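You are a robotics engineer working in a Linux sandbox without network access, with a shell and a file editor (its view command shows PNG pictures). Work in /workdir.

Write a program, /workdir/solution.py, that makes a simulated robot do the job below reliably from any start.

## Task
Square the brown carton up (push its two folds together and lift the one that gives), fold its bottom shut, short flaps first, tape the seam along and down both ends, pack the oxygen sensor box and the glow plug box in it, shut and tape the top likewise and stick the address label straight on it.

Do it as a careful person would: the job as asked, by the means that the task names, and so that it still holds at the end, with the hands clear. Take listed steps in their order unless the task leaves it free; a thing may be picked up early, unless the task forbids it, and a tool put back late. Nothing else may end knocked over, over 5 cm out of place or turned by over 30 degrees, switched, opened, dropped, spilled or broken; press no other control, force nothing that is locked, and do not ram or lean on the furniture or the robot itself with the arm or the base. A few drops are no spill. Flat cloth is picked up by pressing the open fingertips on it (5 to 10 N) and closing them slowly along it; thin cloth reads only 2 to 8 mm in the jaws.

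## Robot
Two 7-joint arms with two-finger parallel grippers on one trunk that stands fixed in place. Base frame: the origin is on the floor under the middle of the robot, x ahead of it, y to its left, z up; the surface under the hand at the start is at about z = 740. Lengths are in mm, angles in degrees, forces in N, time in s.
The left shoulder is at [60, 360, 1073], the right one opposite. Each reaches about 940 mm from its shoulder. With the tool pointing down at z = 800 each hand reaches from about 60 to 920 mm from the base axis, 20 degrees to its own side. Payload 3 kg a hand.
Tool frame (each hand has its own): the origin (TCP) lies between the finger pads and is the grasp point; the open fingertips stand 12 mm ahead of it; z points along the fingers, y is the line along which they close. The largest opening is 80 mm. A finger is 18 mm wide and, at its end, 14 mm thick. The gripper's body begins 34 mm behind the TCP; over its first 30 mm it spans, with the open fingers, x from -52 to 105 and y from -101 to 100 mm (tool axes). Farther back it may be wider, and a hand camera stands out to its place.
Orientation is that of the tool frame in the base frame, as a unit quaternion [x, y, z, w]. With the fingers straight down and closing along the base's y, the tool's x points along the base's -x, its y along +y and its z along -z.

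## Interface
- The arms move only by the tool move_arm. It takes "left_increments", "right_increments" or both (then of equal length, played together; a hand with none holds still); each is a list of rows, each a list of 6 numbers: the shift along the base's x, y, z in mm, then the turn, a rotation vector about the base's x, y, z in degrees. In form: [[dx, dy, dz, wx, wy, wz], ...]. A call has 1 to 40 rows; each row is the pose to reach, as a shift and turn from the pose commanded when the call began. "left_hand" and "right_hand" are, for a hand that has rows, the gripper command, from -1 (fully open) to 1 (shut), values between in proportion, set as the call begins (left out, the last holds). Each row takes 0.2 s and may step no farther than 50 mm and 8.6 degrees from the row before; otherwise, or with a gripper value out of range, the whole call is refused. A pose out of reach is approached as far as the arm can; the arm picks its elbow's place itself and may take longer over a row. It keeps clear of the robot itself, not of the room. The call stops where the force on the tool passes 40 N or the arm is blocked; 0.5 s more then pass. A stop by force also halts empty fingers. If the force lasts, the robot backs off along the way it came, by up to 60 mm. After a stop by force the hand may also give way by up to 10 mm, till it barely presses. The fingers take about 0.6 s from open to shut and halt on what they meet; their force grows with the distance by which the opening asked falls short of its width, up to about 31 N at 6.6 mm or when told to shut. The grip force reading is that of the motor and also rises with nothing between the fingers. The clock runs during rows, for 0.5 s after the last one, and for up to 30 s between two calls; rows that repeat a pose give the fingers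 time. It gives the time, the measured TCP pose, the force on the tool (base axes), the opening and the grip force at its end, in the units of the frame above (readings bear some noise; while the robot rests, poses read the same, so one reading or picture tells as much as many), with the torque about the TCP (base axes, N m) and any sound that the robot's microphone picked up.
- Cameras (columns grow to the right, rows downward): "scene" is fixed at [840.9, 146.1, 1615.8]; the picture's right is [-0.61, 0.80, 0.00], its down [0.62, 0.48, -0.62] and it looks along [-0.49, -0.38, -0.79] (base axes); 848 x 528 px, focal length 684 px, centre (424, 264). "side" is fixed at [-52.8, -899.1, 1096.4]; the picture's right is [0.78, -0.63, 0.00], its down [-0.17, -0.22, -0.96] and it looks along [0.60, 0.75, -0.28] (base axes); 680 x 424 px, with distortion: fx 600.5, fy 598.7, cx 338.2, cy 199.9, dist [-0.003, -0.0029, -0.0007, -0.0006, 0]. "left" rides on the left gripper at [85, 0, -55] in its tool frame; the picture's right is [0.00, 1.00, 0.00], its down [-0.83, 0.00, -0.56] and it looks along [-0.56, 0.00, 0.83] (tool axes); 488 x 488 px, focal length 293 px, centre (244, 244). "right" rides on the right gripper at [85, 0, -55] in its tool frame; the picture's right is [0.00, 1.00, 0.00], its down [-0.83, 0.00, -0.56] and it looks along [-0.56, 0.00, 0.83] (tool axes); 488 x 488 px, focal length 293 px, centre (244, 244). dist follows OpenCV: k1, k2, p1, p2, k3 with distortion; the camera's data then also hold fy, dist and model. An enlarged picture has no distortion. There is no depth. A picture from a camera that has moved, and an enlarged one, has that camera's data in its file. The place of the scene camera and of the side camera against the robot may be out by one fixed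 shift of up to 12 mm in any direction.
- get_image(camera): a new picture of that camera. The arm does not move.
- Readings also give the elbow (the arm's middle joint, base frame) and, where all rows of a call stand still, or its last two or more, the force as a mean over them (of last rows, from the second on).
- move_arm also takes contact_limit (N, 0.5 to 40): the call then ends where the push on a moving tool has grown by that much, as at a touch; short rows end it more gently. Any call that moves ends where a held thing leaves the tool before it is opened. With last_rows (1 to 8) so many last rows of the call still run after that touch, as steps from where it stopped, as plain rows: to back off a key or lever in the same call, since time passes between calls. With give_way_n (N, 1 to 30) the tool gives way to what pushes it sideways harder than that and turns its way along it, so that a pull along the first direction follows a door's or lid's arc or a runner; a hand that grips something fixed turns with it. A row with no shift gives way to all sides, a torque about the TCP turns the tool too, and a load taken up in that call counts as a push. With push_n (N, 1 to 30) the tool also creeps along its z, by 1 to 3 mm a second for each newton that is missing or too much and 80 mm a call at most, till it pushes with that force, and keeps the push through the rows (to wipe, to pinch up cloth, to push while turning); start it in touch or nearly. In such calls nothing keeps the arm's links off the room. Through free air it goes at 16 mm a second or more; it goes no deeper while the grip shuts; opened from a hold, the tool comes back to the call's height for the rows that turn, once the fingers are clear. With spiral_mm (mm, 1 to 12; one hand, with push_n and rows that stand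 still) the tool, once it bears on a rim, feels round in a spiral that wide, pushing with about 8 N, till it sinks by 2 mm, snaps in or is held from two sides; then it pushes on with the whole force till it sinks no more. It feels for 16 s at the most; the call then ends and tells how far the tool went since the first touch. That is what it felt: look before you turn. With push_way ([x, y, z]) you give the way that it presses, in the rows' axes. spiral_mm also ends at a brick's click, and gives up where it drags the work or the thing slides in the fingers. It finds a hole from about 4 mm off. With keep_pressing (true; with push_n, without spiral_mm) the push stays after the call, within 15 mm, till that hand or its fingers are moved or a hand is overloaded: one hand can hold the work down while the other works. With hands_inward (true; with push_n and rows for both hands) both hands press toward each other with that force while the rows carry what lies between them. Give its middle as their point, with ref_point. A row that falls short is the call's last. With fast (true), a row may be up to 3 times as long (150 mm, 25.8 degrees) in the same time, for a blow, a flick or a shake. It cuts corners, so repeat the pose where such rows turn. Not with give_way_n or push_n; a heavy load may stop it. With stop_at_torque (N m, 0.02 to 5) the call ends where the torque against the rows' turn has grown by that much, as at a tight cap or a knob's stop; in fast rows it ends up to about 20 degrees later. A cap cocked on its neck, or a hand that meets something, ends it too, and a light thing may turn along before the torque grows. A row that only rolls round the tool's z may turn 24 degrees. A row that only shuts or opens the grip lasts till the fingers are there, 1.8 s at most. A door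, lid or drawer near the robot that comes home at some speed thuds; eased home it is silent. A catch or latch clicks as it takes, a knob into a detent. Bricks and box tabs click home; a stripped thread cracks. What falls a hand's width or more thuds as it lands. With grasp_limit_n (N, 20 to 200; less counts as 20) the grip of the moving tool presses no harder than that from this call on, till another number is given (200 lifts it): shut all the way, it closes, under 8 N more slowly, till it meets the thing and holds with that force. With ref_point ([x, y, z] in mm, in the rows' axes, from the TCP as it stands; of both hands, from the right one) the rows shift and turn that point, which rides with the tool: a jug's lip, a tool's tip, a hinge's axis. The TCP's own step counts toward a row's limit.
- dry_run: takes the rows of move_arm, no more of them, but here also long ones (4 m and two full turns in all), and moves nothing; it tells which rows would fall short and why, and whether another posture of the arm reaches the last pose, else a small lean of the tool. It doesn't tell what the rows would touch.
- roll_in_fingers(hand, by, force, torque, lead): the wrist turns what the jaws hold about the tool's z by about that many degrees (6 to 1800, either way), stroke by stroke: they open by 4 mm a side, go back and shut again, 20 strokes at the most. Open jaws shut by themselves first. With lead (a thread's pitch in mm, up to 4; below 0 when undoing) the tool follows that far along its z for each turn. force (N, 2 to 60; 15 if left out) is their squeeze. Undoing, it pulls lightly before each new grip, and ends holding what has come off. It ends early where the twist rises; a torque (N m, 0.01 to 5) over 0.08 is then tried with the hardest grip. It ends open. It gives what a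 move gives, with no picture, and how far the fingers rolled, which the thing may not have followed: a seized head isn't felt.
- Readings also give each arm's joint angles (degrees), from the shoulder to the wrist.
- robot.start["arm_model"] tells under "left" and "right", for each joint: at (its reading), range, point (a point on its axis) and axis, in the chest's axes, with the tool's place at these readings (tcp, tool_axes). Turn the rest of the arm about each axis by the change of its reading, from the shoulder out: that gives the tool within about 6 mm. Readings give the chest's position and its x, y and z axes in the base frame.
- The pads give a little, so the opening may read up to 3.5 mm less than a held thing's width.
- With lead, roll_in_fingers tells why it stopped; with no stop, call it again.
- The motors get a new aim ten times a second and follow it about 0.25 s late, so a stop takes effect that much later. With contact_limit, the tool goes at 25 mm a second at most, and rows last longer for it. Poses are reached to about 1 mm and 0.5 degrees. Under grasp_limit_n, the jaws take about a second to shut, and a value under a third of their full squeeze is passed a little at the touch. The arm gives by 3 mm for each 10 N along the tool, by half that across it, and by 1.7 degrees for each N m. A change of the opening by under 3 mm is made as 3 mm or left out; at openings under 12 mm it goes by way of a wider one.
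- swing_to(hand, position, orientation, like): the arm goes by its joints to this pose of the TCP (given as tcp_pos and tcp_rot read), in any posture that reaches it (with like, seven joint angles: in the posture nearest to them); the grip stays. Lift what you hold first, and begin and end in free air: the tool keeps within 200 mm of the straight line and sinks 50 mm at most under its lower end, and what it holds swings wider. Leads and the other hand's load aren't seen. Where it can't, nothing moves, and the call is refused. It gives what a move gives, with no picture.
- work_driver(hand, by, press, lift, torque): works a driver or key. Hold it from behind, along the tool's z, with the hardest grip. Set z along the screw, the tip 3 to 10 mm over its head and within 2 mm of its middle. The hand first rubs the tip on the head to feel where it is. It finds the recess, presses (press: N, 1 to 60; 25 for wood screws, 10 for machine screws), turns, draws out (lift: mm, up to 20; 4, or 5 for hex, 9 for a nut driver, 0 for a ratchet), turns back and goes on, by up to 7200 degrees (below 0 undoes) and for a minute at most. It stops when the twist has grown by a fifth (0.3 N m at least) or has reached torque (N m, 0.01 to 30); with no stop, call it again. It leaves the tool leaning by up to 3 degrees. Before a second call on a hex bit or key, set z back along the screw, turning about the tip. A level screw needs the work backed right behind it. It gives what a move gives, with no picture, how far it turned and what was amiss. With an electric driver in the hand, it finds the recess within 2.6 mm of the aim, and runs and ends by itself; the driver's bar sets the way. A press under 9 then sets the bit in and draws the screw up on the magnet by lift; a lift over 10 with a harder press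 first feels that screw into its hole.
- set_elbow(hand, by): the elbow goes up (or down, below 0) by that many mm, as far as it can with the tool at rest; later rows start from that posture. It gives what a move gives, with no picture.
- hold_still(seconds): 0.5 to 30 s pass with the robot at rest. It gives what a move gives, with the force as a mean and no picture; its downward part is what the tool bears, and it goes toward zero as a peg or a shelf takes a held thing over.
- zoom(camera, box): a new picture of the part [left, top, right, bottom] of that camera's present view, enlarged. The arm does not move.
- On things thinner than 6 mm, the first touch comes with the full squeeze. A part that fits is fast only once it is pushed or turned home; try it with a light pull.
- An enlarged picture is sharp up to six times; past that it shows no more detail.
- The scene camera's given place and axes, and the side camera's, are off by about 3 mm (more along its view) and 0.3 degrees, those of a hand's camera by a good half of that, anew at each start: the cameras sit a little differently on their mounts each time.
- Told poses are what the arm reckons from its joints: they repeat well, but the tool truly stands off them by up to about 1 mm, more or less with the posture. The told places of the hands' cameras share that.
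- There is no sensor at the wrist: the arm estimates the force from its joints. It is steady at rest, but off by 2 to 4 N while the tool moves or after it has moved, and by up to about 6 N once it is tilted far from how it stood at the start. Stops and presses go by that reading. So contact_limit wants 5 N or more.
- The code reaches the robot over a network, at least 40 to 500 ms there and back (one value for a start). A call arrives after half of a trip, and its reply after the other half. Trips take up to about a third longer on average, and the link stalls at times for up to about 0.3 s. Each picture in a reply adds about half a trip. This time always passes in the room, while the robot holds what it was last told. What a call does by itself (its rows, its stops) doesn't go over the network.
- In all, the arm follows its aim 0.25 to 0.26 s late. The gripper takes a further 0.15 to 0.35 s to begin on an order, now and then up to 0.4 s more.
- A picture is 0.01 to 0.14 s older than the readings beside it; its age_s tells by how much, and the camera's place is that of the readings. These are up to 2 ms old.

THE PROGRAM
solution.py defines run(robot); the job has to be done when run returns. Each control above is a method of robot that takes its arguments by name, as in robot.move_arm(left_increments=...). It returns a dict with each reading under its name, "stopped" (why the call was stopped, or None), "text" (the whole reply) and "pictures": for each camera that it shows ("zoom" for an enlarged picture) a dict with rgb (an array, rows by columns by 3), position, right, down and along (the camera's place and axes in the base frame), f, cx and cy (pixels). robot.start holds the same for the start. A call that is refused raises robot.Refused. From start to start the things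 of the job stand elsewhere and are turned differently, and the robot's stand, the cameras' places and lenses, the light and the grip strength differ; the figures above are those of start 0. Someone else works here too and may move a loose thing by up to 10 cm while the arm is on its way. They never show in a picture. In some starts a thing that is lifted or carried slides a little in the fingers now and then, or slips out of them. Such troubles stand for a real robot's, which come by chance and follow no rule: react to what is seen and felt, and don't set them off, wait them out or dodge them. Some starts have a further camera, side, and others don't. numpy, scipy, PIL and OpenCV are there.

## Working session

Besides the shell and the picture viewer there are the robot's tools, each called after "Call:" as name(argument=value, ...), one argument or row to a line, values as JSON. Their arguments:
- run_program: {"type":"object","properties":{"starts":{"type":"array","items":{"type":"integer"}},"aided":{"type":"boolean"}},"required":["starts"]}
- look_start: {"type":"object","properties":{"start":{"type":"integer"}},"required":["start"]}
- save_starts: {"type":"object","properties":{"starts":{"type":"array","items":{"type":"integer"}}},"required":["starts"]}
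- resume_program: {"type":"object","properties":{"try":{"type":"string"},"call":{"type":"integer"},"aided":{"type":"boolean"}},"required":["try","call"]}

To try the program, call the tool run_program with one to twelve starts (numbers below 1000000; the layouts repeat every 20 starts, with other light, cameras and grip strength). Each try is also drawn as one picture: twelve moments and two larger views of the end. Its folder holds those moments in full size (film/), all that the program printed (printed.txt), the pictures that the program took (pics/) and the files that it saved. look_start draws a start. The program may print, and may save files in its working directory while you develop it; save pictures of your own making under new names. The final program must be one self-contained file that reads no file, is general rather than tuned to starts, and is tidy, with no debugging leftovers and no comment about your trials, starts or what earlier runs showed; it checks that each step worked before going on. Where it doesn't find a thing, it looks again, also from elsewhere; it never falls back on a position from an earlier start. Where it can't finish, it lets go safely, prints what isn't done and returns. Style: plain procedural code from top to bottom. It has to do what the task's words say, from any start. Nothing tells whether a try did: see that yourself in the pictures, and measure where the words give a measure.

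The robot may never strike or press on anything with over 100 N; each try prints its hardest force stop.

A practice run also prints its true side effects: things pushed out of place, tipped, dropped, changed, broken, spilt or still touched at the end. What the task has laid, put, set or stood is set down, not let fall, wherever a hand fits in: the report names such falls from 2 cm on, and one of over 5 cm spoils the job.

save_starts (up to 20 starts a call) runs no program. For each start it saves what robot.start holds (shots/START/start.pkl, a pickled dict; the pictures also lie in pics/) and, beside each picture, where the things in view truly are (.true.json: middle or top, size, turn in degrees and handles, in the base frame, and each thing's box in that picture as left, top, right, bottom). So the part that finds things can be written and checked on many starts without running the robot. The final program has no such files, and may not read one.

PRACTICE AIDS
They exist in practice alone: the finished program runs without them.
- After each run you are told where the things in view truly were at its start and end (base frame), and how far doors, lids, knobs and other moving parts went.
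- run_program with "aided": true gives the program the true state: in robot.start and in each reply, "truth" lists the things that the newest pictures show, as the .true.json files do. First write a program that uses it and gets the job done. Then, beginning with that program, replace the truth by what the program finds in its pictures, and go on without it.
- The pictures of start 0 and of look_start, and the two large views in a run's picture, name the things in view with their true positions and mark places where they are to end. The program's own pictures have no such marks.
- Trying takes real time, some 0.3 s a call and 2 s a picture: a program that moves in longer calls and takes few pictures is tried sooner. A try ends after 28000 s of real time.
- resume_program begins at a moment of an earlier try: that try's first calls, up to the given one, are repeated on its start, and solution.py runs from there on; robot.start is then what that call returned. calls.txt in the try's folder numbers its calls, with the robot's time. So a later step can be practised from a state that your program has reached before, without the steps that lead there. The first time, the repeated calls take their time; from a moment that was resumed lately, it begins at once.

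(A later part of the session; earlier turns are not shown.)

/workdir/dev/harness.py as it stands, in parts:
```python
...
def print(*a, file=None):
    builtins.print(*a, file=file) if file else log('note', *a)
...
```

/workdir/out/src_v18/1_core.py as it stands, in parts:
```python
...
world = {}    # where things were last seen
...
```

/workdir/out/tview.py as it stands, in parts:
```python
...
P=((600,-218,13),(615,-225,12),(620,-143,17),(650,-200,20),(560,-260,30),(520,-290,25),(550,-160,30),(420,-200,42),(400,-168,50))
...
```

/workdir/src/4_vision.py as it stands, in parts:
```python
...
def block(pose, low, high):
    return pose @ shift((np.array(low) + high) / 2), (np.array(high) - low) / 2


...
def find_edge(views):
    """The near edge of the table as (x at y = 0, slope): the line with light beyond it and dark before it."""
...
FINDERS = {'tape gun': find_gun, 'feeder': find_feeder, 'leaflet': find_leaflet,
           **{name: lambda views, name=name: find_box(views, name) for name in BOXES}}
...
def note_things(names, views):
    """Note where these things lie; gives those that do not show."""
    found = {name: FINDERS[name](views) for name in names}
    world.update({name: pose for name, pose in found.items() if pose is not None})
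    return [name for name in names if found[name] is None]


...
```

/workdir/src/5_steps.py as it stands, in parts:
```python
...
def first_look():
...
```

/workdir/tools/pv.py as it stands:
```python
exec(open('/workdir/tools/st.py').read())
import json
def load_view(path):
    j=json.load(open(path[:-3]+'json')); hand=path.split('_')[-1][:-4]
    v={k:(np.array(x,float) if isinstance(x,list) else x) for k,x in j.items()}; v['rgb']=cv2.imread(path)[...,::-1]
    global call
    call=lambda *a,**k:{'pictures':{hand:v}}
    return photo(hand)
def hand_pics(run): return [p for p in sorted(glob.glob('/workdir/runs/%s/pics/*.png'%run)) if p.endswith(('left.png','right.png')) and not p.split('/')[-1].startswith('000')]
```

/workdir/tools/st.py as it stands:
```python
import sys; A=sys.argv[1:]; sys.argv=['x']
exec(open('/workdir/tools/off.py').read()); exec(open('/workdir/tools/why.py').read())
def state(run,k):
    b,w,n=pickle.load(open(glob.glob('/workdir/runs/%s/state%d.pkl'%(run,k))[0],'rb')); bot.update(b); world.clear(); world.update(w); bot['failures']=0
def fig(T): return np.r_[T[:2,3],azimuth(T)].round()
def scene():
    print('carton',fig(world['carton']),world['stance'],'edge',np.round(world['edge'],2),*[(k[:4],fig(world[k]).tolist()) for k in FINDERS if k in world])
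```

View /tmp/a.png

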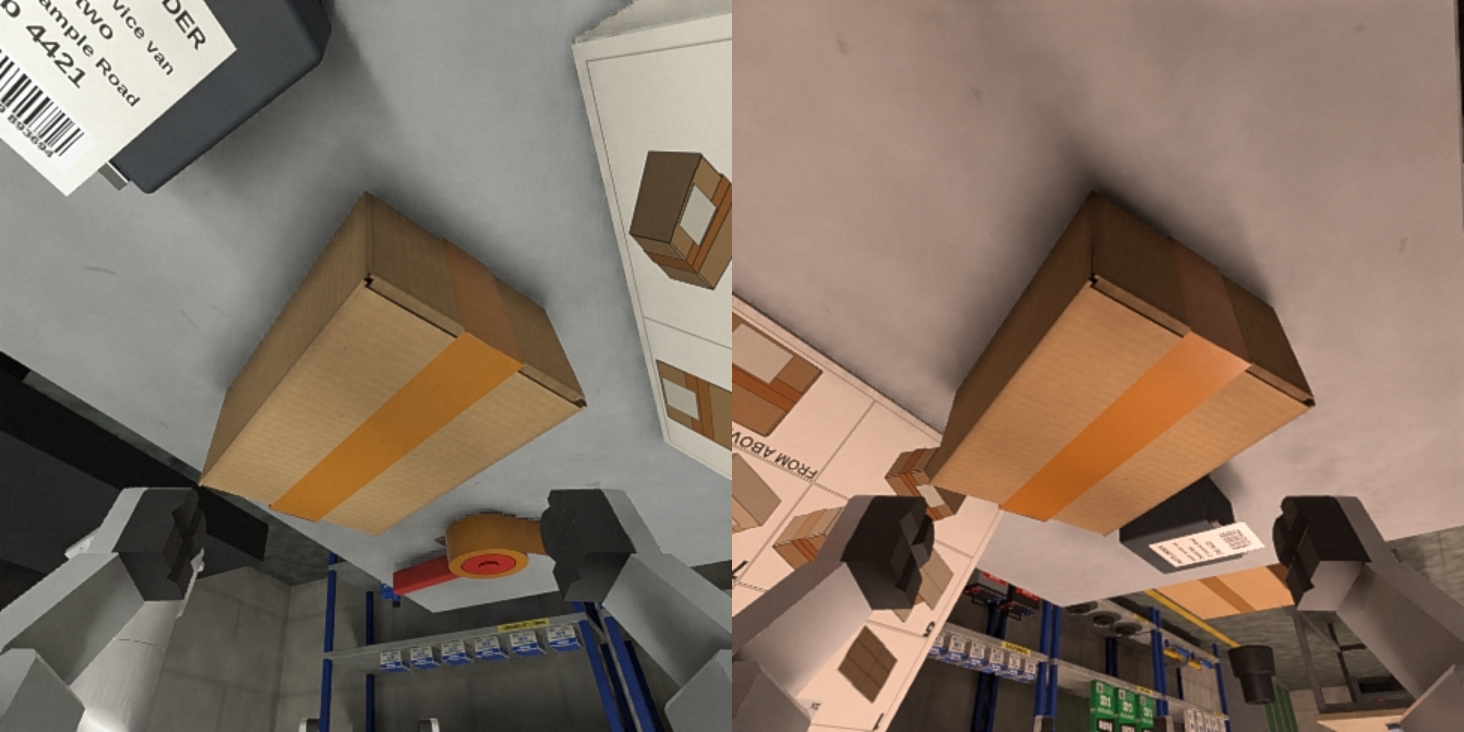

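Call:
run_program(
  starts=[115,116,117,118,119,120,122,123,129,131,133,149],
)

```text
start 115: the program ran to its end; ended at 1464 s after 543 calls; force stops 0; side effects: none; picture: runs/144_start115/film.png
truly, at the start (base frame, mm): brown carton middle [454.0, -128.0, 742.0], turned -111.0 degrees; oxygen sensor box middle [447.0, 225.0, 760.0], turned -96.0 degrees; brown carton inside top [412.0, -112.0, 828.0], turned -111.0 degrees; glow plug box middle [320.0, 209.0, 757.0], turned 68.0 degrees; address label middle [584.0, 118.0, 815.0], turned -62.0 degrees; label feeder middle [607.0, 130.0, 777.0], turned -62.0 degrees; brown carton back top flap middle [479.0, -321.0, 752.0], turned to 0.0 degrees (shut 90.0, open 0.0); brown carton front top flap middle [541.0, -163.0, 742.0], turned to 0.0 degrees (shut 90.0, open 0.0); brown carton right top flap middle [462.0, -352.0, 745.0], turned to -0.0 degrees (shut 90.0, open 0.0); brown carton left top flap middle [550.0, -128.0, 749.0], turned to 0.0 degrees (shut 90.0, open 0.0); leaflet middle [779.0, -188.0, 873.0], turned -93.0 degrees; brown carton back wall middle [392.0, -286.0, 752.0], turned to 178.0 degrees (shut 90.0, open 0.0); brown carton right wall middle [379.0, -319.0, 745.0], turned to 2.0 degrees (shut 90.0, open 0.0); brown carton left wall middle [467.0, -95.0, 749.0], turned to 2.0 degrees (shut 90.0, open 0.0); red tape gun middle [546.0, -537.0, 769.0], turned 18.0 degrees; brown carton back bottom flap middle [304.0, -252.0, 752.0], turned to 0.0 degrees (shut 90.0, open 0.0)
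truly, at the end (base frame, mm): brown carton middle [452.0, -48.0, 792.0], turned 44.0 degrees; oxygen sensor box middle [518.0, -113.0, 764.0], turned 135.0 degrees; brown carton inside top [512.0, -111.0, 748.0], turned 44.0 degrees; glow plug box middle [507.0, -103.0, 801.0], turned 135.0 degrees; address label middle [537.0, -133.0, 845.0], turned -45.0 degrees; red tape gun middle [546.0, -534.0, 769.0], turned 18.0 degrees
truly, parts that move: brown carton back top flap turns from 90 (shut) to 0 (open) degrees: 0 at the start, -12.2 to 90.6 on the way, 90.5 at the end; brown carton front top flap turns from 90 (shut) to 0 (open) degrees: 0 at the start, -12.1 to 90.6 on the way, 90.6 at the end; brown carton right top flap turns from 90 (shut) to 0 (open) degrees: -0 at the start, -0.1 to 172 on the way, 96.9 at the end; brown carton left top flap turns from 90 (shut) to 0 (open) degrees: 0 at the start, 0 to 172 on the way, 97.3 at the end; brown carton back wall turns from 90 (shut) to 0 (open) degrees: 178 at the start, 45 to 178 on the way, 90.8 at the end; brown carton right wall turns from 90 (shut) to 0 (open) degrees: 2 at the start, 2 to 135 on the way, 89.2 at the end; brown carton left wall turns from 90 (shut) to 0 (open) degrees: 2 at the start, 2 to 135 on the way, 89.2 at the end; brown carton back bottom flap turns from 90 (shut) to 0 (open) degrees: 0 at the start, -11.8 to 90.6 on the way, 90.1 at the end
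the label lies 1 degrees off straight
the carton is packed, taped and labelled

start 116: the program ran to its end; ended at 1560 s after 538 calls; force stops 0; side effects: none; picture: runs/144_start116/film.png
truly, at the start (base frame, mm): brown carton middle [421.0, -102.0, 742.0], turned -85.0 degrees; oxygen sensor box middle [357.0, 129.0, 760.0], turned -177.0 degrees; brown carton inside top [377.0, -106.0, 828.0], turned -85.0 degrees; glow plug box middle [296.0, 239.0, 757.0], turned 77.0 degrees; address label middle [485.0, 140.0, 815.0], turned -90.0 degrees; label feeder middle [511.0, 140.0, 777.0], turned -90.0 degrees; brown carton back top flap middle [531.0, -262.0, 752.0], turned to 0.0 degrees (shut 90.0, open 0.0); brown carton front top flap middle [515.0, -93.0, 742.0], turned to 0.0 degrees (shut 90.0, open 0.0); brown carton left top flap middle [507.0, -59.0, 749.0], turned to 0.0 degrees (shut 90.0, open 0.0); brown carton back wall middle [437.0, -271.0, 752.0], turned to 178.0 degrees (shut 90.0, open 0.0); brown carton left wall middle [418.0, -67.0, 749.0], turned to 2.0 degrees (shut 90.0, open 0.0); brown carton right top flap middle [530.0, -298.0, 745.0], turned to -0.0 degrees (shut 90.0, open 0.0); brown carton right wall middle [441.0, -306.0, 745.0], turned to 2.0 degrees (shut 90.0, open 0.0); leaflet middle [769.0, -200.0, 873.0], turned -90.0 degrees; brown carton back bottom flap middle [344.0, -280.0, 752.0], turned to 0.0 degrees (shut 90.0, open 0.0); brown carton front bottom flap middle [328.0, -111.0, 742.0], turned to 0.0 degrees (shut 90.0, open 0.0)
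truly, at the end (base frame, mm): brown carton middle [399.0, -188.0, 792.0], turned 53.0 degrees; oxygen sensor box middle [484.0, -249.0, 764.0], turned 143.0 degrees; brown carton inside top [468.0, -241.0, 748.0], turned 53.0 degrees; glow plug box middle [469.0, -235.0, 801.0], turned 145.0 degrees; address label middle [499.0, -267.0, 845.0], turned -38.0 degrees; brown carton left top flap middle [420.0, -303.0, 833.0], turned to 97.8 degrees (shut 90.0, open 0.0); brown carton back top flap middle [503.0, -267.0, 843.0], turned to 90.6 degrees (shut 90.0, open 0.0); red tape gun middle [383.0, -531.0, 769.0], turned 11.0 degrees
truly, parts that move: brown carton back top flap turns from 90 (shut) to 0 (open) degrees: 0 at the start, -12.9 to 90.7 on the way, 90.6 at the end; brown carton front top flap turns from 90 (shut) to 0 (open) degrees: 0 at the start, -12.6 to 90.7 on the way, 90.7 at the end; brown carton left top flap turns from 90 (shut) to 0 (open) degrees: 0 at the start, 0 to 172 on the way, 97.8 at the end; brown carton back wall turns from 90 (shut) to 0 (open) degrees: 178 at the start, 45 to 178 on the way, 90.3 at the end; brown carton left wall turns from 90 (shut) to 0 (open) degrees: 2 at the start, 2 to 135 on the way, 89.7 at the end; brown carton right top flap turns from 90 (shut) to 0 (open) degrees: -0 at the start, -0.2 to 172 on the way, 97.7 at the end; brown carton right wall turns from 90 (shut) to 0 (open) degrees: 2 at the start, 2 to 135 on the way, 89.7 at the end; brown carton back bottom flap turns from 90 (shut) to 0 (open) degrees: 0 at the start, -12 to 90.8 on the way, 90.3 at the end
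the label lies 2 degrees off straight
the carton is packed, taped and labelled

start 117: the program ran to its end; ended at 1825 s after 609 calls; force stops 0; side effects: none; picture: runs/144_start117/film.png
truly, at the start (base frame, mm): brown carton middle [523.0, -149.0, 742.0], turned -64.0 degrees; oxygen sensor box middle [486.0, 51.0, 760.0], turned 7.0 degrees; brown carton inside top [483.0, -169.0, 828.0], turned -64.0 degrees; glow plug box middle [563.0, 216.0, 757.0], turned -93.0 degrees; address label middle [696.0, 103.0, 815.0], turned -75.0 degrees; brown carton back wall middle [598.0, -301.0, 752.0], turned to 178.0 degrees (shut 90.0, open 0.0); brown carton back bottom flap middle [514.0, -343.0, 752.0], turned to 0.0 degrees (shut 90.0, open 0.0); brown carton right wall middle [614.0, -333.0, 745.0], turned to 2.0 degrees (shut 90.0, open 0.0); brown carton right bottom flap middle [533.0, -372.0, 745.0], turned to -0.0 degrees (shut 90.0, open 0.0); brown carton back top flap middle [683.0, -260.0, 752.0], turned to 0.0 degrees (shut 90.0, open 0.0); brown carton right top flap middle [695.0, -293.0, 745.0], turned to -0.0 degrees (shut 90.0, open 0.0); label feeder middle [721.0, 110.0, 777.0], turned -75.0 degrees; brown carton front bottom flap middle [439.0, -190.0, 742.0], turned to 0.0 degrees (shut 90.0, open 0.0); brown carton left wall middle [508.0, -117.0, 749.0], turned to 2.0 degrees (shut 90.0, open 0.0); brown carton left bottom flap middle [427.0, -157.0, 749.0], turned to 0.0 degrees (shut 90.0, open 0.0); brown carton front top flap middle [607.0, -107.0, 742.0], turned to 0.0 degrees (shut 90.0, open 0.0)
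truly, at the end (base frame, mm): brown carton middle [520.0, -99.0, 792.0], turned 35.0 degrees; oxygen sensor box middle [577.0, -177.0, 764.0], turned -55.0 degrees; brown carton inside top [570.0, -170.0, 748.0], turned 35.0 degrees; glow plug box middle [563.0, -160.0, 801.0], turned -54.0 degrees; address label middle [592.0, -202.0, 845.0], turned -55.0 degrees
truly, parts that move: brown carton back wall turns from 90 (shut) to 0 (open) degrees: 178 at the start, 45 to 178 on the way, 90.7 at the end; brown carton back bottom flap turns from 90 (shut) to 0 (open) degrees: 0 at the start, -12.1 to 90.7 on the way, 90.1 at the end; brown carton right wall turns from 90 (shut) to 0 (open) degrees: 2 at the start, 2 to 135 on the way, 89.3 at the end; brown carton right bottom flap turns from 90 (shut) to 0 (open) degrees: -0 at the start, -0 to 172 on the way, 94.1 at the end; brown carton back top flap turns from 90 (shut) to 0 (open) degrees: 0 at the start, -12 to 90.7 on the way, 90.6 at the end; brown carton right top flap turns from 90 (shut) to 0 (open) degrees: -0 at the start, -0.2 to 170.2 on the way, 97.4 at the end; brown carton front bottom flap turns from 90 (shut) to 0 (open) degrees: 0 at the start, -11.4 to 90.7 on the way, 90.1 at the end; brown carton left wall turns from 90 (shut) to 0 (open) degrees: 2 at the start, 2 to 135 on the way, 89.3 at the end
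trouble: stopped in row 5 (right hand): the held thing left the tool; the commanded pose is now the measured one
trouble: stopped (right hand): the held thing left the tool; the commanded pose is now the measured one
the label lies 0 degrees off straight
the carton is packed, taped and labelled

start 118: the program ran to its end; ended at 1782 s after 680 calls; force stops 0; side effects: none; picture: runs/144_start118/film.png
truly, at the start (base frame, mm): oxygen sensor box middle [374.0, 71.0, 760.0], turned -9.0 degrees; brown carton inside top [376.0, -152.0, 828.0], turned -70.0 degrees; glow plug box middle [391.0, 190.0, 757.0], turned -175.0 degrees; address label middle [571.0, 81.0, 815.0], turned -101.0 degrees; label feeder middle [596.0, 75.0, 777.0], turned -101.0 degrees; leaflet middle [830.0, -202.0, 873.0], turned -87.0 degrees; brown carton back top flap middle [564.0, -264.0, 752.0], turned to 0.0 degrees (shut 90.0, open 0.0); brown carton right top flap middle [573.0, -298.0, 745.0], turned to -0.0 degrees (shut 90.0, open 0.0); brown carton back wall middle [476.0, -296.0, 752.0], turned to 178.0 degrees (shut 90.0, open 0.0); brown carton right wall middle [488.0, -329.0, 745.0], turned to 2.0 degrees (shut 90.0, open 0.0); brown carton front top flap middle [506.0, -104.0, 742.0], turned to 0.0 degrees (shut 90.0, open 0.0); brown carton left top flap middle [490.0, -73.0, 749.0], turned to 0.0 degrees (shut 90.0, open 0.0); brown carton back bottom flap middle [388.0, -328.0, 752.0], turned to 0.0 degrees (shut 90.0, open 0.0); brown carton right bottom flap middle [404.0, -360.0, 745.0], turned to -0.0 degrees (shut 90.0, open 0.0); brown carton left wall middle [406.0, -104.0, 749.0], turned to 2.0 degrees (shut 90.0, open 0.0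); red tape gun middle [512.0, -548.0, 769.0], turned 7.0 degrees
truly, at the end (base frame, mm): brown carton middle [496.0, -86.0, 792.0], turned 36.0 degrees; oxygen sensor box middle [552.0, -165.0, 764.0], turned -53.0 degrees; brown carton inside top [547.0, -156.0, 748.0], turned 36.0 degrees; glow plug box middle [552.0, -164.0, 801.0], turned 127.0 degrees; address label middle [574.0, -191.0, 845.0], turned -53.0 degrees; red tape gun middle [514.0, -550.0, 769.0], turned 7.0 degrees
truly, parts that move: brown carton back top flap turns from 90 (shut) to 0 (open) degrees: 0 at the start, -11.9 to 90.7 on the way, 90.6 at the end; brown carton right top flap turns from 90 (shut) to 0 (open) degrees: -0 at the start, -0.4 to 172 on the way, 96.7 at the end; brown carton back wall turns from 90 (shut) to 0 (open) degrees: 178 at the start, 45 to 178 on the way, 90.4 at the end; brown carton right wall turns from 90 (shut) to 0 (open) degrees: 2 at the start, 2 to 135 on the way, 89.6 at the end; brown carton front top flap turns from 90 (shut) to 0 (open) degrees: 0 at the start, -11.9 to 90.6 on the way, 90.6 at the end; brown carton left top flap turns from 90 (shut) to 0 (open) degrees: 0 at the start, 0 to 172 on the way, 96.7 at the end; brown carton back bottom flap turns from 90 (shut) to 0 (open) degrees: 0 at the start, -12.5 to 90.6 on the way, 90.2 at the end; brown carton right bottom flap turns from 90 (shut) to 0 (open) degrees: -0 at the start, -0 to 171.3 on the way, 91.9 at the end
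trouble: stopped in row 18 (right hand): the held thing left the tool; the commanded pose is now the measured one
trouble: the tape gun does not lie on its plate
trouble: the tape gun does not lie on its plate
the label lies 0 degrees off straight
the carton is packed, taped and labelled

start 119: the program did not end by itself; ended at 11 s after 10 calls; force stops 0; side effects: none; picture: runs/144_start119/film.png
truly, at the start (base frame, mm): brown carton middle [486.0, -234.0, 742.0], turned -107.0 degrees; oxygen sensor box middle [317.0, -47.0, 760.0], turned 95.0 degrees; brown carton inside top [443.0, -221.0, 828.0], turned -107.0 degrees; glow plug box middle [367.0, 128.0, 757.0], turned -38.0 degrees; address label middle [523.0, 0.0, 815.0], turned -66.0 degrees; label feeder middle [547.0, 11.0, 777.0], turned -66.0 degrees; brown carton back wall middle [437.0, -396.0, 752.0], turned to 178.0 degrees (shut 90.0, open 0.0); brown carton back top flap middle [527.0, -424.0, 752.0], turned to 0.0 degrees (shut 90.0, open 0.0); brown carton right wall middle [426.0, -430.0, 745.0], turned to 2.0 degrees (shut 90.0, open 0.0); brown carton back bottom flap middle [347.0, -369.0, 752.0], turned to 0.0 degrees (shut 90.0, open 0.0); brown carton left wall middle [496.0, -200.0, 749.0], turned to 2.0 degrees (shut 90.0, open 0.0); brown carton front top flap middle [576.0, -261.0, 742.0], turned to 0.0 degrees (shut 90.0, open 0.0); brown carton right top flap middle [513.0, -456.0, 745.0], turned to -0.0 degrees (shut 90.0, open 0.0); brown carton left top flap middle [582.0, -226.0, 749.0], turned to 0.0 degrees (shut 90.0, open 0.0); brown carton right bottom flap middle [340.0, -404.0, 745.0], turned to -0.0 degrees (shut 90.0, open 0.0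); brown carton front bottom flap middle [396.0, -207.0, 742.0], turned to 0.0 degrees (shut 90.0, open 0.0)
truly, at the end (base frame, mm): brown carton middle [486.0, -234.0, 742.0], turned -107.0 degrees; oxygen sensor box middle [317.0, -47.0, 760.0], turned 95.0 degrees; brown carton inside top [443.0, -221.0, 828.0], turned -107.0 degrees; glow plug box middle [367.0, 128.0, 757.0], turned -38.0 degrees; address label middle [523.0, 0.0, 815.0], turned -66.0 degrees; label feeder middle [547.0, 11.0, 777.0], turned -66.0 degrees
truly, parts that move: brown carton back wall turns from 90 (shut) to 0 (open) degrees: 178 at the start, 178 to 178 on the way, 178 at the end; brown carton back top flap turns from 90 (shut) to 0 (open) degrees: 0 at the start, 0 to 0 on the way, 0 at the end; brown carton right wall turns from 90 (shut) to 0 (open) degrees: 2 at the start, 2 to 2 on the way, 2 at the end; brown carton back bottom flap turns from 90 (shut) to 0 (open) degrees: 0 at the start, 0 to 0 on the way, 0 at the end; brown carton left wall turns from 90 (shut) to 0 (open) degrees: 2 at the start, 2 to 2 on the way, 2 at the end; brown carton front top flap turns from 90 (shut) to 0 (open) degrees: 0 at the start, 0 to 0 on the way, 0 at the end; brown carton right top flap turns from 90 (shut) to 0 (open) degrees: -0 at the start, -0 to -0 on the way, -0 at the end; brown carton left top flap turns from 90 (shut) to 0 (open) degrees: 0 at the start, 0 to 0 on the way, 0 at the end

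start 120: the program ran to its end; ended at 1438 s after 526 calls; force stops 0; side effects: none; picture: runs/144_start120/film.png
truly, at the start (base frame, mm): oxygen sensor box middle [353.0, -21.0, 760.0], turned 133.0 degrees; brown carton inside top [325.0, -215.0, 828.0], turned -90.0 degrees; glow plug box middle [326.0, 179.0, 757.0], turned -155.0 degrees; address label middle [485.0, 40.0, 815.0], turned -90.0 degrees; brown carton back top flap middle [464.0, -385.0, 752.0], turned to 0.0 degrees (shut 90.0, open 0.0); label feeder middle [511.0, 40.0, 777.0], turned -90.0 degrees; brown carton right top flap middle [460.0, -420.0, 745.0], turned to -0.0 degrees (shut 90.0, open 0.0); brown carton back wall middle [370.0, -385.0, 752.0], turned to 178.0 degrees (shut 90.0, open 0.0); brown carton right wall middle [370.0, -420.0, 745.0], turned to 2.0 degrees (shut 90.0, open 0.0); brown carton front top flap middle [464.0, -215.0, 742.0], turned to 0.0 degrees (shut 90.0, open 0.0); brown carton left top flap middle [460.0, -180.0, 749.0], turned to 0.0 degrees (shut 90.0, open 0.0); brown carton back bottom flap middle [276.0, -385.0, 752.0], turned to 0.0 degrees (shut 90.0, open 0.0); brown carton left wall middle [370.0, -180.0, 749.0], turned to 2.0 degrees (shut 90.0, open 0.0); brown carton right bottom flap middle [280.0, -420.0, 745.0], turned to -0.0 degrees (shut 90.0, open 0.0); leaflet middle [769.0, -300.0, 873.0], turned -90.0 degrees; brown carton front bottom flap middle [276.0, -215.0, 742.0], turned to 0.0 degrees (shut 90.0, open 0.0)
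truly, at the end (base frame, mm): brown carton middle [455.0, -206.0, 792.0], turned 31.0 degrees; oxygen sensor box middle [499.0, -276.0, 764.0], turned -58.0 degrees; brown carton inside top [500.0, -281.0, 748.0], turned 31.0 degrees; glow plug box middle [505.0, -284.0, 801.0], turned 121.0 degrees; address label middle [523.0, -316.0, 845.0], turned -60.0 degrees; brown carton back top flap middle [523.0, -318.0, 843.0], turned to 90.6 degrees (shut 90.0, open 0.0); brown carton left top flap middle [432.0, -321.0, 834.0], turned to 96.7 degrees (shut 90.0, open 0.0); brown carton back wall middle [545.0, -355.0, 792.0], turned to 90.3 degrees (shut 90.0, open 0.0)
truly, parts that move: brown carton back top flap turns from 90 (shut) to 0 (open) degrees: 0 at the start, -12.5 to 90.6 on the way, 90.6 at the end; brown carton right top flap turns from 90 (shut) to 0 (open) degrees: -0 at the start, -0.2 to 171.9 on the way, 96.4 at the end; brown carton back wall turns from 90 (shut) to 0 (open) degrees: 178 at the start, 45 to 178 on the way, 90.3 at the end; brown carton right wall turns from 90 (shut) to 0 (open) degrees: 2 at the start, 2 to 135 on the way, 89.7 at the end; brown carton front top flap turns from 90 (shut) to 0 (open) degrees: 0 at the start, -12 to 90.7 on the way, 90.6 at the end; brown carton left top flap turns from 90 (shut) to 0 (open) degrees: 0 at the start, 0 to 172 on the way, 96.7 at the end; brown carton back bottom flap turns from 90 (shut) to 0 (open) degrees: 0 at the start, -11.8 to 90.6 on the way, 90.2 at the end; brown carton left wall turns from 90 (shut) to 0 (open) degrees: 2 at the start, 2 to 135 on the way, 89.7 at the end
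the label lies 0 degrees off straight
the carton is packed, taped and labelled

start 122: the program ran to its end; ended at 1784 s after 603 calls; force stops 0; side effects: none; picture: runs/144_start122/film.png
truly, at the start (base frame, mm): brown carton middle [369.0, -219.0, 742.0], turned -80.0 degrees; oxygen sensor box middle [352.0, -4.0, 760.0], turned 86.0 degrees; brown carton inside top [325.0, -227.0, 828.0], turned -80.0 degrees; glow plug box middle [427.0, 153.0, 757.0], turned -64.0 degrees; address label middle [543.0, -56.0, 815.0], turned -74.0 degrees; brown carton back top flap middle [489.0, -371.0, 752.0], turned to 0.0 degrees (shut 90.0, open 0.0); brown carton right top flap middle [491.0, -407.0, 745.0], turned to -0.0 degrees (shut 90.0, open 0.0); brown carton back wall middle [397.0, -387.0, 752.0], turned to 178.0 degrees (shut 90.0, open 0.0); brown carton right wall middle [403.0, -422.0, 745.0], turned to 2.0 degrees (shut 90.0, open 0.0); label feeder middle [568.0, -49.0, 777.0], turned -74.0 degrees; brown carton front top flap middle [461.0, -204.0, 742.0], turned to 0.0 degrees (shut 90.0, open 0.0); brown carton back bottom flap middle [304.0, -402.0, 752.0], turned to 0.0 degrees (shut 90.0, open 0.0); brown carton right bottom flap middle [314.0, -436.0, 745.0], turned to -0.0 degrees (shut 90.0, open 0.0); brown carton left top flap middle [452.0, -170.0, 749.0], turned to 0.0 degrees (shut 90.0, open 0.0); brown carton left wall middle [363.0, -185.0, 749.0], turned to 2.0 degrees (shut 90.0, open 0.0); leaflet middle [778.0, -243.0, 873.0], turned -90.0 degrees
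truly, at the end (base frame, mm): brown carton middle [446.0, -226.0, 792.0], turned 39.0 degrees; oxygen sensor box middle [506.0, -300.0, 764.0], turned 129.0 degrees; brown carton inside top [500.0, -294.0, 748.0], turned 39.0 degrees; glow plug box middle [492.0, -287.0, 801.0], turned 128.0 degrees; address label middle [525.0, -327.0, 845.0], turned -51.0 degrees; brown carton back top flap middle [528.0, -328.0, 843.0], turned to 90.7 degrees (shut 90.0, open 0.0); brown carton left top flap middle [439.0, -344.0, 833.0], turned to 98.6 degrees (shut 90.0, open 0.0); brown carton front top flap middle [473.0, -260.0, 842.0], turned to 90.7 degrees (shut 90.0, open 0.0); brown carton left wall middle [406.0, -371.0, 792.0], turned to 89.9 degrees (shut 90.0, open 0.0); brown carton back wall middle [555.0, -361.0, 792.0], turned to 90.1 degrees (shut 90.0, open 0.0)
truly, parts that move: brown carton back top flap turns from 90 (shut) to 0 (open) degrees: 0 at the start, -12.3 to 90.8 on the way, 90.7 at the end; brown carton right top flap turns from 90 (shut) to 0 (open) degrees: -0 at the start, -0.2 to 172 on the way, 98.3 at the end; brown carton back wall turns from 90 (shut) to 0 (open) degrees: 178 at the start, 45 to 178 on the way, 90.1 at the end; brown carton right wall turns from 90 (shut) to 0 (open) degrees: 2 at the start, 2 to 135 on the way, 89.9 at the end; brown carton front top flap turns from 90 (shut) to 0 (open) degrees: 0 at the start, -12.1 to 90.8 on the way, 90.7 at the end; brown carton back bottom flap turns from 90 (shut) to 0 (open) degrees: 0 at the start, -12.1 to 90.8 on the way, 90.2 at the end; brown carton right bottom flap turns from 90 (shut) to 0 (open) degrees: -0 at the start, -0 to 172 on the way, 93.9 at the end; brown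 carton left top flap turns from 90 (shut) to 0 (open) degrees: 0 at the start, 0 to 172 on the way, 98.6 at the end
trouble: stopped in row 5 (left hand): the held thing left the tool; the commanded pose is now the measured one
trouble: the glow plug box is not between the fingers
the label lies 0 degrees off straight
the carton is packed, taped and labelled

start 123: the program ran to its end; ended at 1622 s after 609 calls; force stops 0; side effects: none; picture: runs/144_start123/film.png
truly, at the start (base frame, mm): brown carton middle [470.0, -165.0, 742.0], turned -90.0 degrees; oxygen sensor box middle [421.0, 2.0, 760.0], turned 171.0 degrees; brown carton inside top [425.0, -165.0, 828.0], turned -90.0 degrees; glow plug box middle [388.0, 141.0, 757.0], turned 60.0 degrees; address label middle [585.0, 90.0, 815.0], turned -90.0 degrees; label feeder middle [611.0, 90.0, 777.0], turned -90.0 degrees; brown carton back top flap middle [564.0, -335.0, 752.0], turned to 0.0 degrees (shut 90.0, open 0.0); brown carton right top flap middle [560.0, -370.0, 745.0], turned to -0.0 degrees (shut 90.0, open 0.0); brown carton back wall middle [470.0, -335.0, 752.0], turned to 178.0 degrees (shut 90.0, open 0.0); brown carton right wall middle [470.0, -370.0, 745.0], turned to 2.0 degrees (shut 90.0, open 0.0); brown carton back bottom flap middle [376.0, -335.0, 752.0], turned to 0.0 degrees (shut 90.0, open 0.0); brown carton right bottom flap middle [380.0, -370.0, 745.0], turned to -0.0 degrees (shut 90.0, open 0.0); red tape gun middle [484.0, -586.0, 769.0], turned 10.0 degrees; brown carton front top flap middle [564.0, -165.0, 742.0], turned to 0.0 degrees (shut 90.0, open 0.0); brown carton left top flap middle [560.0, -130.0, 749.0], turned to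 0.0 degrees (shut 90.0, open 0.0); brown carton left wall middle [470.0, -130.0, 749.0], turned to 2.0 degrees (shut 90.0, open 0.0)
truly, at the end (base frame, mm): brown carton middle [521.0, -109.0, 792.0], turned 34.0 degrees; oxygen sensor box middle [574.0, -188.0, 764.0], turned 124.0 degrees; brown carton inside top [570.0, -181.0, 748.0], turned 34.0 degrees; glow plug box middle [573.0, -189.0, 801.0], turned -55.0 degrees; address label middle [593.0, -216.0, 845.0], turned -56.0 degrees; red tape gun middle [484.0, -584.0, 769.0], turned 11.0 degrees
truly, parts that move: brown carton back top flap turns from 90 (shut) to 0 (open) degrees: 0 at the start, -12.4 to 90.6 on the way, 90.5 at the end; brown carton right top flap turns from 90 (shut) to 0 (open) degrees: -0 at the start, -0.1 to 171.2 on the way, 96 at the end; brown carton back wall turns from 90 (shut) to 0 (open) degrees: 178 at the start, 45 to 178 on the way, 90.5 at the end; brown carton right wall turns from 90 (shut) to 0 (open) degrees: 2 at the start, 2 to 135 on the way, 89.5 at the end; brown carton back bottom flap turns from 90 (shut) to 0 (open) degrees: 0 at the start, -11.8 to 90.6 on the way, 90.2 at the end; brown carton right bottom flap turns from 90 (shut) to 0 (open) degrees: -0 at the start, -0 to 172 on the way, 93.2 at the end; brown carton front top flap turns from 90 (shut) to 0 (open) degrees: 0 at the start, -12.3 to 90.6 on the way, 90.6 at the end; brown carton left top flap turns from 90 (shut) to 0 (open) degrees: 0 at the start, 0 to 172 on the way, 97 at the end
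trouble: stopped in row 10 (right hand): the held thing left the tool; the commanded pose is now the measured one
the label lies 0 degrees off straight
the carton is packed, taped and labelled

start 129: the program ran to its end; ended at 1786 s after 597 calls; force stops 0; side effects: none; picture: runs/144_start129/film.png
truly, at the start (base frame, mm): oxygen sensor box middle [407.0, 32.0, 760.0], turned 18.0 degrees; brown carton inside top [361.0, -188.0, 828.0], turned -69.0 degrees; glow plug box middle [496.0, 181.0, 757.0], turned 22.0 degrees; address label middle [650.0, 31.0, 815.0], turned -98.0 degrees; brown carton back top flap middle [552.0, -295.0, 752.0], turned to 0.0 degrees (shut 90.0, open 0.0); brown carton back wall middle [465.0, -329.0, 752.0], turned to 178.0 degrees (shut 90.0, open 0.0); brown carton right top flap middle [561.0, -329.0, 745.0], turned to -0.0 degrees (shut 90.0, open 0.0); brown carton front top flap middle [490.0, -137.0, 742.0], turned to 0.0 degrees (shut 90.0, open 0.0); brown carton right wall middle [478.0, -362.0, 745.0], turned to 2.0 degrees (shut 90.0, open 0.0); brown carton left top flap middle [474.0, -106.0, 749.0], turned to 0.0 degrees (shut 90.0, open 0.0); brown carton left wall middle [390.0, -139.0, 749.0], turned to 2.0 degrees (shut 90.0, open 0.0); brown carton back bottom flap middle [378.0, -364.0, 752.0], turned to 0.0 degrees (shut 90.0, open 0.0); label feeder middle [676.0, 27.0, 777.0], turned -98.0 degrees; brown carton right bottom flap middle [394.0, -395.0, 745.0], turned to -0.0 degrees (shut 90.0, open 0.0); brown carton front bottom flap middle [315.0, -206.0, 742.0], turned to 0.0 degrees (shut 90.0, open 0.0); brown carton left bottom flap middle [306.0, -171.0, 749.0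], turned to 0.0 degrees (shut 90.0, open 0.0)
truly, at the end (base frame, mm): brown carton middle [512.0, -122.0, 792.0], turned 33.0 degrees; oxygen sensor box middle [566.0, -203.0, 764.0], turned -57.0 degrees; brown carton inside top [559.0, -195.0, 748.0], turned 33.0 degrees; glow plug box middle [563.0, -202.0, 801.0], turned 123.0 degrees; address label middle [584.0, -229.0, 845.0], turned -57.0 degrees; red tape gun middle [505.0, -531.0, 769.0], turned 11.0 degrees
truly, parts that move: brown carton back top flap turns from 90 (shut) to 0 (open) degrees: 0 at the start, -12.2 to 90.7 on the way, 90.7 at the end; brown carton back wall turns from 90 (shut) to 0 (open) degrees: 178 at the start, 45 to 178 on the way, 90.3 at the end; brown carton right top flap turns from 90 (shut) to 0 (open) degrees: -0 at the start, -0.4 to 172 on the way, 97.9 at the end; brown carton front top flap turns from 90 (shut) to 0 (open) degrees: 0 at the start, -11.8 to 90.7 on the way, 90.7 at the end; brown carton right wall turns from 90 (shut) to 0 (open) degrees: 2 at the start, 2 to 135 on the way, 89.7 at the end; brown carton left top flap turns from 90 (shut) to 0 (open) degrees: 0 at the start, 0 to 172 on the way, 98.1 at the end; brown carton left wall turns from 90 (shut) to 0 (open) degrees: 2 at the start, 2 to 135 on the way, 89.7 at the end; brown carton back bottom flap turns from 90 (shut) to 0 (open) degrees: 0 at the start, -12 to 90.8 on the way, 90.2 at the end
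trouble: stopped in row 4 (right hand): the held thing left the tool; the commanded pose is now the measured one
the label lies 0 degrees off straight
the carton is packed, taped and labelled

start 131: the program ran to its end; ended at 1493 s after 529 calls; force stops 0; side effects: none; picture: runs/144_start131/film.png
truly, at the start (base frame, mm): brown carton middle [528.0, -79.0, 742.0], turned -74.0 degrees; oxygen sensor box middle [412.0, 158.0, 760.0], turned -156.0 degrees; brown carton inside top [485.0, -91.0, 828.0], turned -74.0 degrees; glow plug box middle [393.0, 301.0, 757.0], turned -35.0 degrees; address label middle [589.0, 176.0, 815.0], turned -69.0 degrees; brown carton back wall middle [573.0, -242.0, 752.0], turned to 178.0 degrees (shut 90.0, open 0.0); brown carton back top flap middle [664.0, -217.0, 752.0], turned to 0.0 degrees (shut 90.0, open 0.0); brown carton right wall middle [583.0, -276.0, 745.0], turned to 2.0 degrees (shut 90.0, open 0.0); brown carton right top flap middle [669.0, -252.0, 745.0], turned to -0.0 degrees (shut 90.0, open 0.0); brown carton back bottom flap middle [483.0, -267.0, 752.0], turned to 0.0 degrees (shut 90.0, open 0.0); brown carton right bottom flap middle [496.0, -300.0, 745.0], turned to -0.0 degrees (shut 90.0, open 0.0); label feeder middle [613.0, 185.0, 777.0], turned -69.0 degrees; brown carton front top flap middle [618.0, -53.0, 742.0], turned to 0.0 degrees (shut 90.0, open 0.0); brown carton left wall middle [518.0, -45.0, 749.0], turned to 2.0 degrees (shut 90.0, open 0.0); brown carton left top flap middle [605.0, -21.0, 749.0], turned to 0.0 degrees (shut 90.0, open 0.0); brown carton front bottom flap middle [437.0, -104.0, 742.0], turned to 0.0 degrees (shut 90.0, open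 0.0)
truly, at the end (base frame, mm): brown carton middle [510.0, -62.0, 792.0], turned 36.0 degrees; oxygen sensor box middle [570.0, -137.0, 763.0], turned 127.0 degrees; brown carton inside top [562.0, -131.0, 748.0], turned 36.0 degrees; glow plug box middle [569.0, -133.0, 801.0], turned -54.0 degrees; address label middle [584.0, -163.0, 845.0], turned -52.0 degrees
truly, parts that move: brown carton back wall turns from 90 (shut) to 0 (open) degrees: 178 at the start, 45 to 178 on the way, 91.8 at the end; brown carton back top flap turns from 90 (shut) to 0 (open) degrees: 0 at the start, -11.9 to 90.5 on the way, 90.4 at the end; brown carton right wall turns from 90 (shut) to 0 (open) degrees: 2 at the start, 2 to 135 on the way, 88.2 at the end; brown carton right top flap turns from 90 (shut) to 0 (open) degrees: -0 at the start, -0 to 172 on the way, 97.6 at the end; brown carton back bottom flap turns from 90 (shut) to 0 (open) degrees: 0 at the start, -11.8 to 90.6 on the way, 90 at the end; brown carton right bottom flap turns from 90 (shut) to 0 (open) degrees: -0 at the start, -0 to 172 on the way, 93.3 at the end; brown carton front top flap turns from 90 (shut) to 0 (open) degrees: 0 at the start, -11.9 to 90.5 on the way, 90.5 at the end; brown carton left wall turns from 90 (shut) to 0 (open) degrees: 2 at the start, 2 to 135 on the way, 88.2 at the end
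the label lies 0 degrees off straight
the carton is packed, taped and labelled

start 133: the program ran to its end; ended at 1542 s after 568 calls; force stops 1, the hardest at 40 N; side effects: none; picture: runs/144_start133/film.png
truly, at the start (base frame, mm): oxygen sensor box middle [311.0, 43.0, 760.0], turned -88.0 degrees; brown carton inside top [332.0, -179.0, 828.0], turned -91.0 degrees; glow plug box middle [403.0, 194.0, 757.0], turned 64.0 degrees; address label middle [516.0, 165.0, 815.0], turned -99.0 degrees; brown carton back top flap middle [468.0, -351.0, 752.0], turned to 0.0 degrees (shut 90.0, open 0.0); brown carton right top flap middle [464.0, -386.0, 745.0], turned to -0.0 degrees (shut 90.0, open 0.0); brown carton front top flap middle [471.0, -181.0, 742.0], turned to 0.0 degrees (shut 90.0, open 0.0); brown carton left top flap middle [467.0, -146.0, 749.0], turned to 0.0 degrees (shut 90.0, open 0.0); label feeder middle [541.0, 161.0, 777.0], turned -99.0 degrees; brown carton back wall middle [374.0, -350.0, 752.0], turned to 178.0 degrees (shut 90.0, open 0.0); brown carton right wall middle [374.0, -385.0, 745.0], turned to 2.0 degrees (shut 90.0, open 0.0); brown carton left wall middle [377.0, -145.0, 749.0], turned to 2.0 degrees (shut 90.0, open 0.0); leaflet middle [829.0, -150.0, 873.0], turned -88.0 degrees; brown carton back bottom flap middle [280.0, -349.0, 752.0], turned to 0.0 degrees (shut 90.0, open 0.0); brown carton right bottom flap middle [284.0, -384.0, 745.0], turned to -0.0 degrees (shut 90.0, open 0.0); brown carton front bottom flap middle [283.0, -179.0, 742.0], turned to 0.0 degrees (shut 90.0, open 0.0)
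truly, at the end (base frame, mm): brown carton middle [497.0, -65.0, 792.0], turned 38.0 degrees; oxygen sensor box middle [556.0, -140.0, 764.0], turned -52.0 degrees; brown carton inside top [550.0, -133.0, 748.0], turned 38.0 degrees; glow plug box middle [550.0, -143.0, 801.0], turned 128.0 degrees; address label middle [578.0, -165.0, 845.0], turned -51.0 degrees
truly, parts that move: brown carton back top flap turns from 90 (shut) to 0 (open) degrees: 0 at the start, -11.8 to 90.6 on the way, 90.5 at the end; brown carton right top flap turns from 90 (shut) to 0 (open) degrees: -0 at the start, -0.3 to 170.3 on the way, 95.7 at the end; brown carton front top flap turns from 90 (shut) to 0 (open) degrees: 0 at the start, -12 to 90.6 on the way, 90.6 at the end; brown carton left top flap turns from 90 (shut) to 0 (open) degrees: 0 at the start, 0 to 172 on the way, 97 at the end; brown carton back wall turns from 90 (shut) to 0 (open) degrees: 178 at the start, 45 to 178 on the way, 90.7 at the end; brown carton right wall turns from 90 (shut) to 0 (open) degrees: 2 at the start, 2 to 135 on the way, 89.3 at the end; brown carton left wall turns from 90 (shut) to 0 (open) degrees: 2 at the start, 2 to 135 on the way, 89.3 at the end; brown carton back bottom flap turns from 90 (shut) to 0 (open) degrees: 0 at the start, -11.7 to 90.7 on the way, 90.1 at the end
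trouble: stopped in row 7 (left hand): the force on the tool passed its limit at 40 N (the readings are from after the stop); the commanded pose is now the measured one
the label lies 1 degrees off straight
the carton is packed, taped and labelled

start 149: the program ran to its end; ended at 1580 s after 598 calls; force stops 0; side effects: none; picture: runs/144_start149/film.png
truly, at the start (base frame, mm): brown carton middle [403.0, -171.0, 742.0], turned -69.0 degrees; oxygen sensor box middle [407.0, 31.0, 760.0], turned 18.0 degrees; brown carton inside top [361.0, -188.0, 828.0], turned -69.0 degrees; glow plug box middle [496.0, 181.0, 757.0], turned 22.0 degrees; address label middle [650.0, 31.0, 815.0], turned -98.0 degrees; brown carton back top flap middle [552.0, -295.0, 752.0], turned to 0.0 degrees (shut 90.0, open 0.0); brown carton right top flap middle [561.0, -329.0, 745.0], turned to -0.0 degrees (shut 90.0, open 0.0); brown carton back wall middle [465.0, -330.0, 752.0], turned to 178.0 degrees (shut 90.0, open 0.0); label feeder middle [676.0, 27.0, 777.0], turned -98.0 degrees; brown carton right wall middle [478.0, -362.0, 745.0], turned to 2.0 degrees (shut 90.0, open 0.0); brown carton left top flap middle [474.0, -106.0, 749.0], turned to 0.0 degrees (shut 90.0, open 0.0); brown carton front top flap middle [490.0, -137.0, 742.0], turned to 0.0 degrees (shut 90.0, open 0.0); red tape gun middle [506.0, -531.0, 769.0], turned 11.0 degrees; brown carton back bottom flap middle [377.0, -364.0, 752.0], turned to 0.0 degrees (shut 90.0, open 0.0); brown carton right bottom flap middle [394.0, -395.0, 745.0], turned to -0.0 degrees (shut 90.0, open 0.0); brown carton left wall middle [390.0, -139.0, 749.0], turned to 2.0 degrees (shut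 90.0, open 0.0)
truly, at the end (base frame, mm): brown carton middle [502.0, -119.0, 792.0], turned 34.0 degrees; oxygen sensor box middle [554.0, -199.0, 764.0], turned -56.0 degrees; brown carton inside top [550.0, -191.0, 748.0], turned 34.0 degrees; glow plug box middle [553.0, -197.0, 801.0], turned -57.0 degrees; address label middle [573.0, -229.0, 845.0], turned -57.0 degrees; red tape gun middle [508.0, -535.0, 769.0], turned 10.0 degrees
truly, parts that move: brown carton back top flap turns from 90 (shut) to 0 (open) degrees: 0 at the start, -12.2 to 90.6 on the way, 90.6 at the end; brown carton right top flap turns from 90 (shut) to 0 (open) degrees: -0 at the start, -0.5 to 170.3 on the way, 95.9 at the end; brown carton back wall turns from 90 (shut) to 0 (open) degrees: 178 at the start, 45 to 178 on the way, 90.3 at the end; brown carton right wall turns from 90 (shut) to 0 (open) degrees: 2 at the start, 2 to 135 on the way, 89.7 at the end; brown carton left top flap turns from 90 (shut) to 0 (open) degrees: 0 at the start, 0 to 172 on the way, 97.1 at the end; brown carton front top flap turns from 90 (shut) to 0 (open) degrees: 0 at the start, -12.2 to 90.7 on the way, 90.6 at the end; brown carton back bottom flap turns from 90 (shut) to 0 (open) degrees: 0 at the start, -12.3 to 90.7 on the way, 90.2 at the end; brown carton right bottom flap turns from 90 (shut) to 0 (open) degrees: -0 at the start, -0 to 172 on the way, 93 at the end
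trouble: stopped in row 7 (left hand): the held thing left the tool; the commanded pose is now the measured one
the label lies 1 degrees off straight
the carton is packed, taped and labelled
```

```bash
cd /workdir; ls -la --time-style=full-iso runs/144_start119 runs/144_start119/pics | head -30; cat runs/144_start119/printed.txt; ls -ld --time-style=full-iso runs/144_start1*/calls.txt; cat > /tmp/d6.py <<'E'
import faulthandler; faulthandler.enable(); faulthandler.dump_traceback_later(150,exit=True)
exec(open('/workdir/tools/pv.py').read())
import time,resource
run=A[0]; P=hand_pics(run); print(P)
world.clear(); world.update(blocks={'trunk': [block(np.eye(4), (-400, -130, 0), (-60, 130, 1700))]}, packed={}, strips={})
first=[load_view(p) for p in P[:4]]; t=time.time(); world['edge']=find_edge(first); print(world['edge'],time.time()-t)
for n in FINDERS:
    t=time.time(); print(n,note_things([n],first),round(time.time()-t,1),resource.getrusage(0).ru_maxrss//1024,flush=True)
survey=lambda *a:first
first_look(); scene()
E
python3 /tmp/d6.py 144_start119; free -m; dmesg 2>/dev/null | tail -5
```

```text
runs/144_start119:
total 1308
drwxr-xr-x   4 agent agent    4096 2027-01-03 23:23:00.913671020 +0000 .
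drwxr-xr-x 255 agent agent   12288 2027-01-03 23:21:44.837674437 +0000 ..
-rw-r--r--   1 agent agent     178 1970-01-01 00:00:00.000000000 +0000 calls.txt
drwxr-xr-x   2 agent agent    4096 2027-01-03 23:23:00.685671030 +0000 film
-rw-r--r--   1 agent agent 1213051 1970-01-01 00:00:00.000000000 +0000 film.png
drwxr-xr-x   2 agent agent    4096 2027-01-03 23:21:24.381675355 +0000 pics
-rw-r--r--   1 agent agent       0 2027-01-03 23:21:15.101675772 +0000 printed.txt
-rw-r--r--   1 agent agent   91057 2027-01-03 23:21:14.677085468 +0000 solution.py

runs/144_start119/pics:
total 3280
drwxr-xr-x 2 agent agent   4096 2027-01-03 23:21:24.381675355 +0000 .
drwxr-xr-x 4 agent agent   4096 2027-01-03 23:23:00.913671020 +0000 ..
-rw-r--r-- 1 agent agent    193 1970-01-01 00:00:00.000000000 +0000 000_left.json
-rw-r--r-- 1 agent agent 364790 1970-01-01 00:00:00.000000000 +0000 000_left.png
-rw-r--r-- 1 agent agent    193 1970-01-01 00:00:00.000000000 +0000 000_right.json
-rw-r--r-- 1 agent agent 361582 1970-01-01 00:00:00.000000000 +0000 000_right.png
-rw-r--r-- 1 agent agent    195 1970-01-01 00:00:00.000000000 +0000 000_scene.json
-rw-r--r-- 1 agent agent 623833 1970-01-01 00:00:00.000000000 +0000 000_scene.png
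-rw-r--r-- 1 agent agent    278 1970-01-01 00:00:00.000000000 +0000 000_side.json
-rw-r--r-- 1 agent agent 483911 1970-01-01 00:00:00.000000000 +0000 000_side.png
-rw-r--r-- 1 agent agent    189 1970-01-01 00:00:00.000000000 +0000 004_left.json
-rw-r--r-- 1 agent agent 354622 1970-01-01 00:00:00.000000000 +0000 004_left.png
-rw-r--r-- 1 agent agent    196 1970-01-01 00:00:00.000000000 +0000 005_right.json
-rw-r--r-- 1 agent agent 363136 1970-01-01 00:00:00.000000000 +0000 005_right.png
-rw-r--r-- 1 agent agent    192 1970-01-01 00:00:00.000000000 +0000 010_left.json
-rw-r--r-- 1 agent agent 369974 1970-01-01 00:00:00.000000000 +0000 010_left.png
-rw-r--r-- 1 agent agent    191 1970-01-01 00:00:00.000000000 +0000 011_right.json
-rw-r--r-- 1 agent agent 11438 1970-01-01 00:00:00.000000000 +0000 runs/144_start115/calls.txt
-rw-r--r-- 1 agent agent 11482 1970-01-01 00:00:00.000000000 +0000 runs/144_start116/calls.txt
-rw-r--r-- 1 agent agent 13071 1970-01-01 00:00:00.000000000 +0000 runs/144_start117/calls.txt
-rw-r--r-- 1 agent agent 14611 1970-01-01 00:00:00.000000000 +0000 runs/144_start118/calls.txt
-rw-r--r-- 1 agent agent   178 1970-01-01 00:00:00.000000000 +0000 runs/144_start119/calls.txt
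-rw-r--r-- 1 agent agent 11149 1970-01-01 00:00:00.000000000 +0000 runs/144_start120/calls.txt
-rw-r--r-- 1 agent agent 12904 1970-01-01 00:00:00.000000000 +0000 runs/144_start122/calls.txt
-rw-r--r-- 1 agent agent 12857 1970-01-01 00:00:00.000000000 +0000 runs/144_start123/calls.txt
-rw-r--r-- 1 agent agent 12820 1970-01-01 00:00:00.000000000 +0000 runs/144_start129/calls.txt
-rw-r--r-- 1 agent agent 11252 1970-01-01 00:00:00.000000000 +0000 runs/144_start131/calls.txt
-rw-r--r-- 1 agent agent 12135 1970-01-01 00:00:00.000000000 +0000 runs/144_start133/calls.txt
-rw-r--r-- 1 agent agent 12791 1970-01-01 00:00:00.000000000 +0000 runs/144_start149/calls.txt
['/workdir/runs/144_start119/pics/004_left.png', '/workdir/runs/144_start119/pics/005_right.png', '/workdir/runs/144_start119/pics/010_left.png', '/workdir/runs/144_start119/pics/011_right.png']
(np.int64(228), np.float64(0.0)) 0.748098611831665
tape gun [] 10.4 398
feeder [] 4.0 398
leaflet [] 1.6 398
oxygen sensor box [] 0.9 398
glow plug box [] 1.0 398
carton [ 485. -234.   74.] lying edge [228.   0.] ('tape', [479.0, -692.0, 17.0]) ('feed', [544.0, 12.0, 24.0]) ('leaf', [800.0, -475.0, 4.0]) ('oxyg', [314.0, -44.0, -84.0]) ('glow', [364.0, 131.0, -38.0])
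               total        used        free      shared  buff/cache   available
Mem:            3987         375        3330          13         522        3611
Swap:              0           0           0
```

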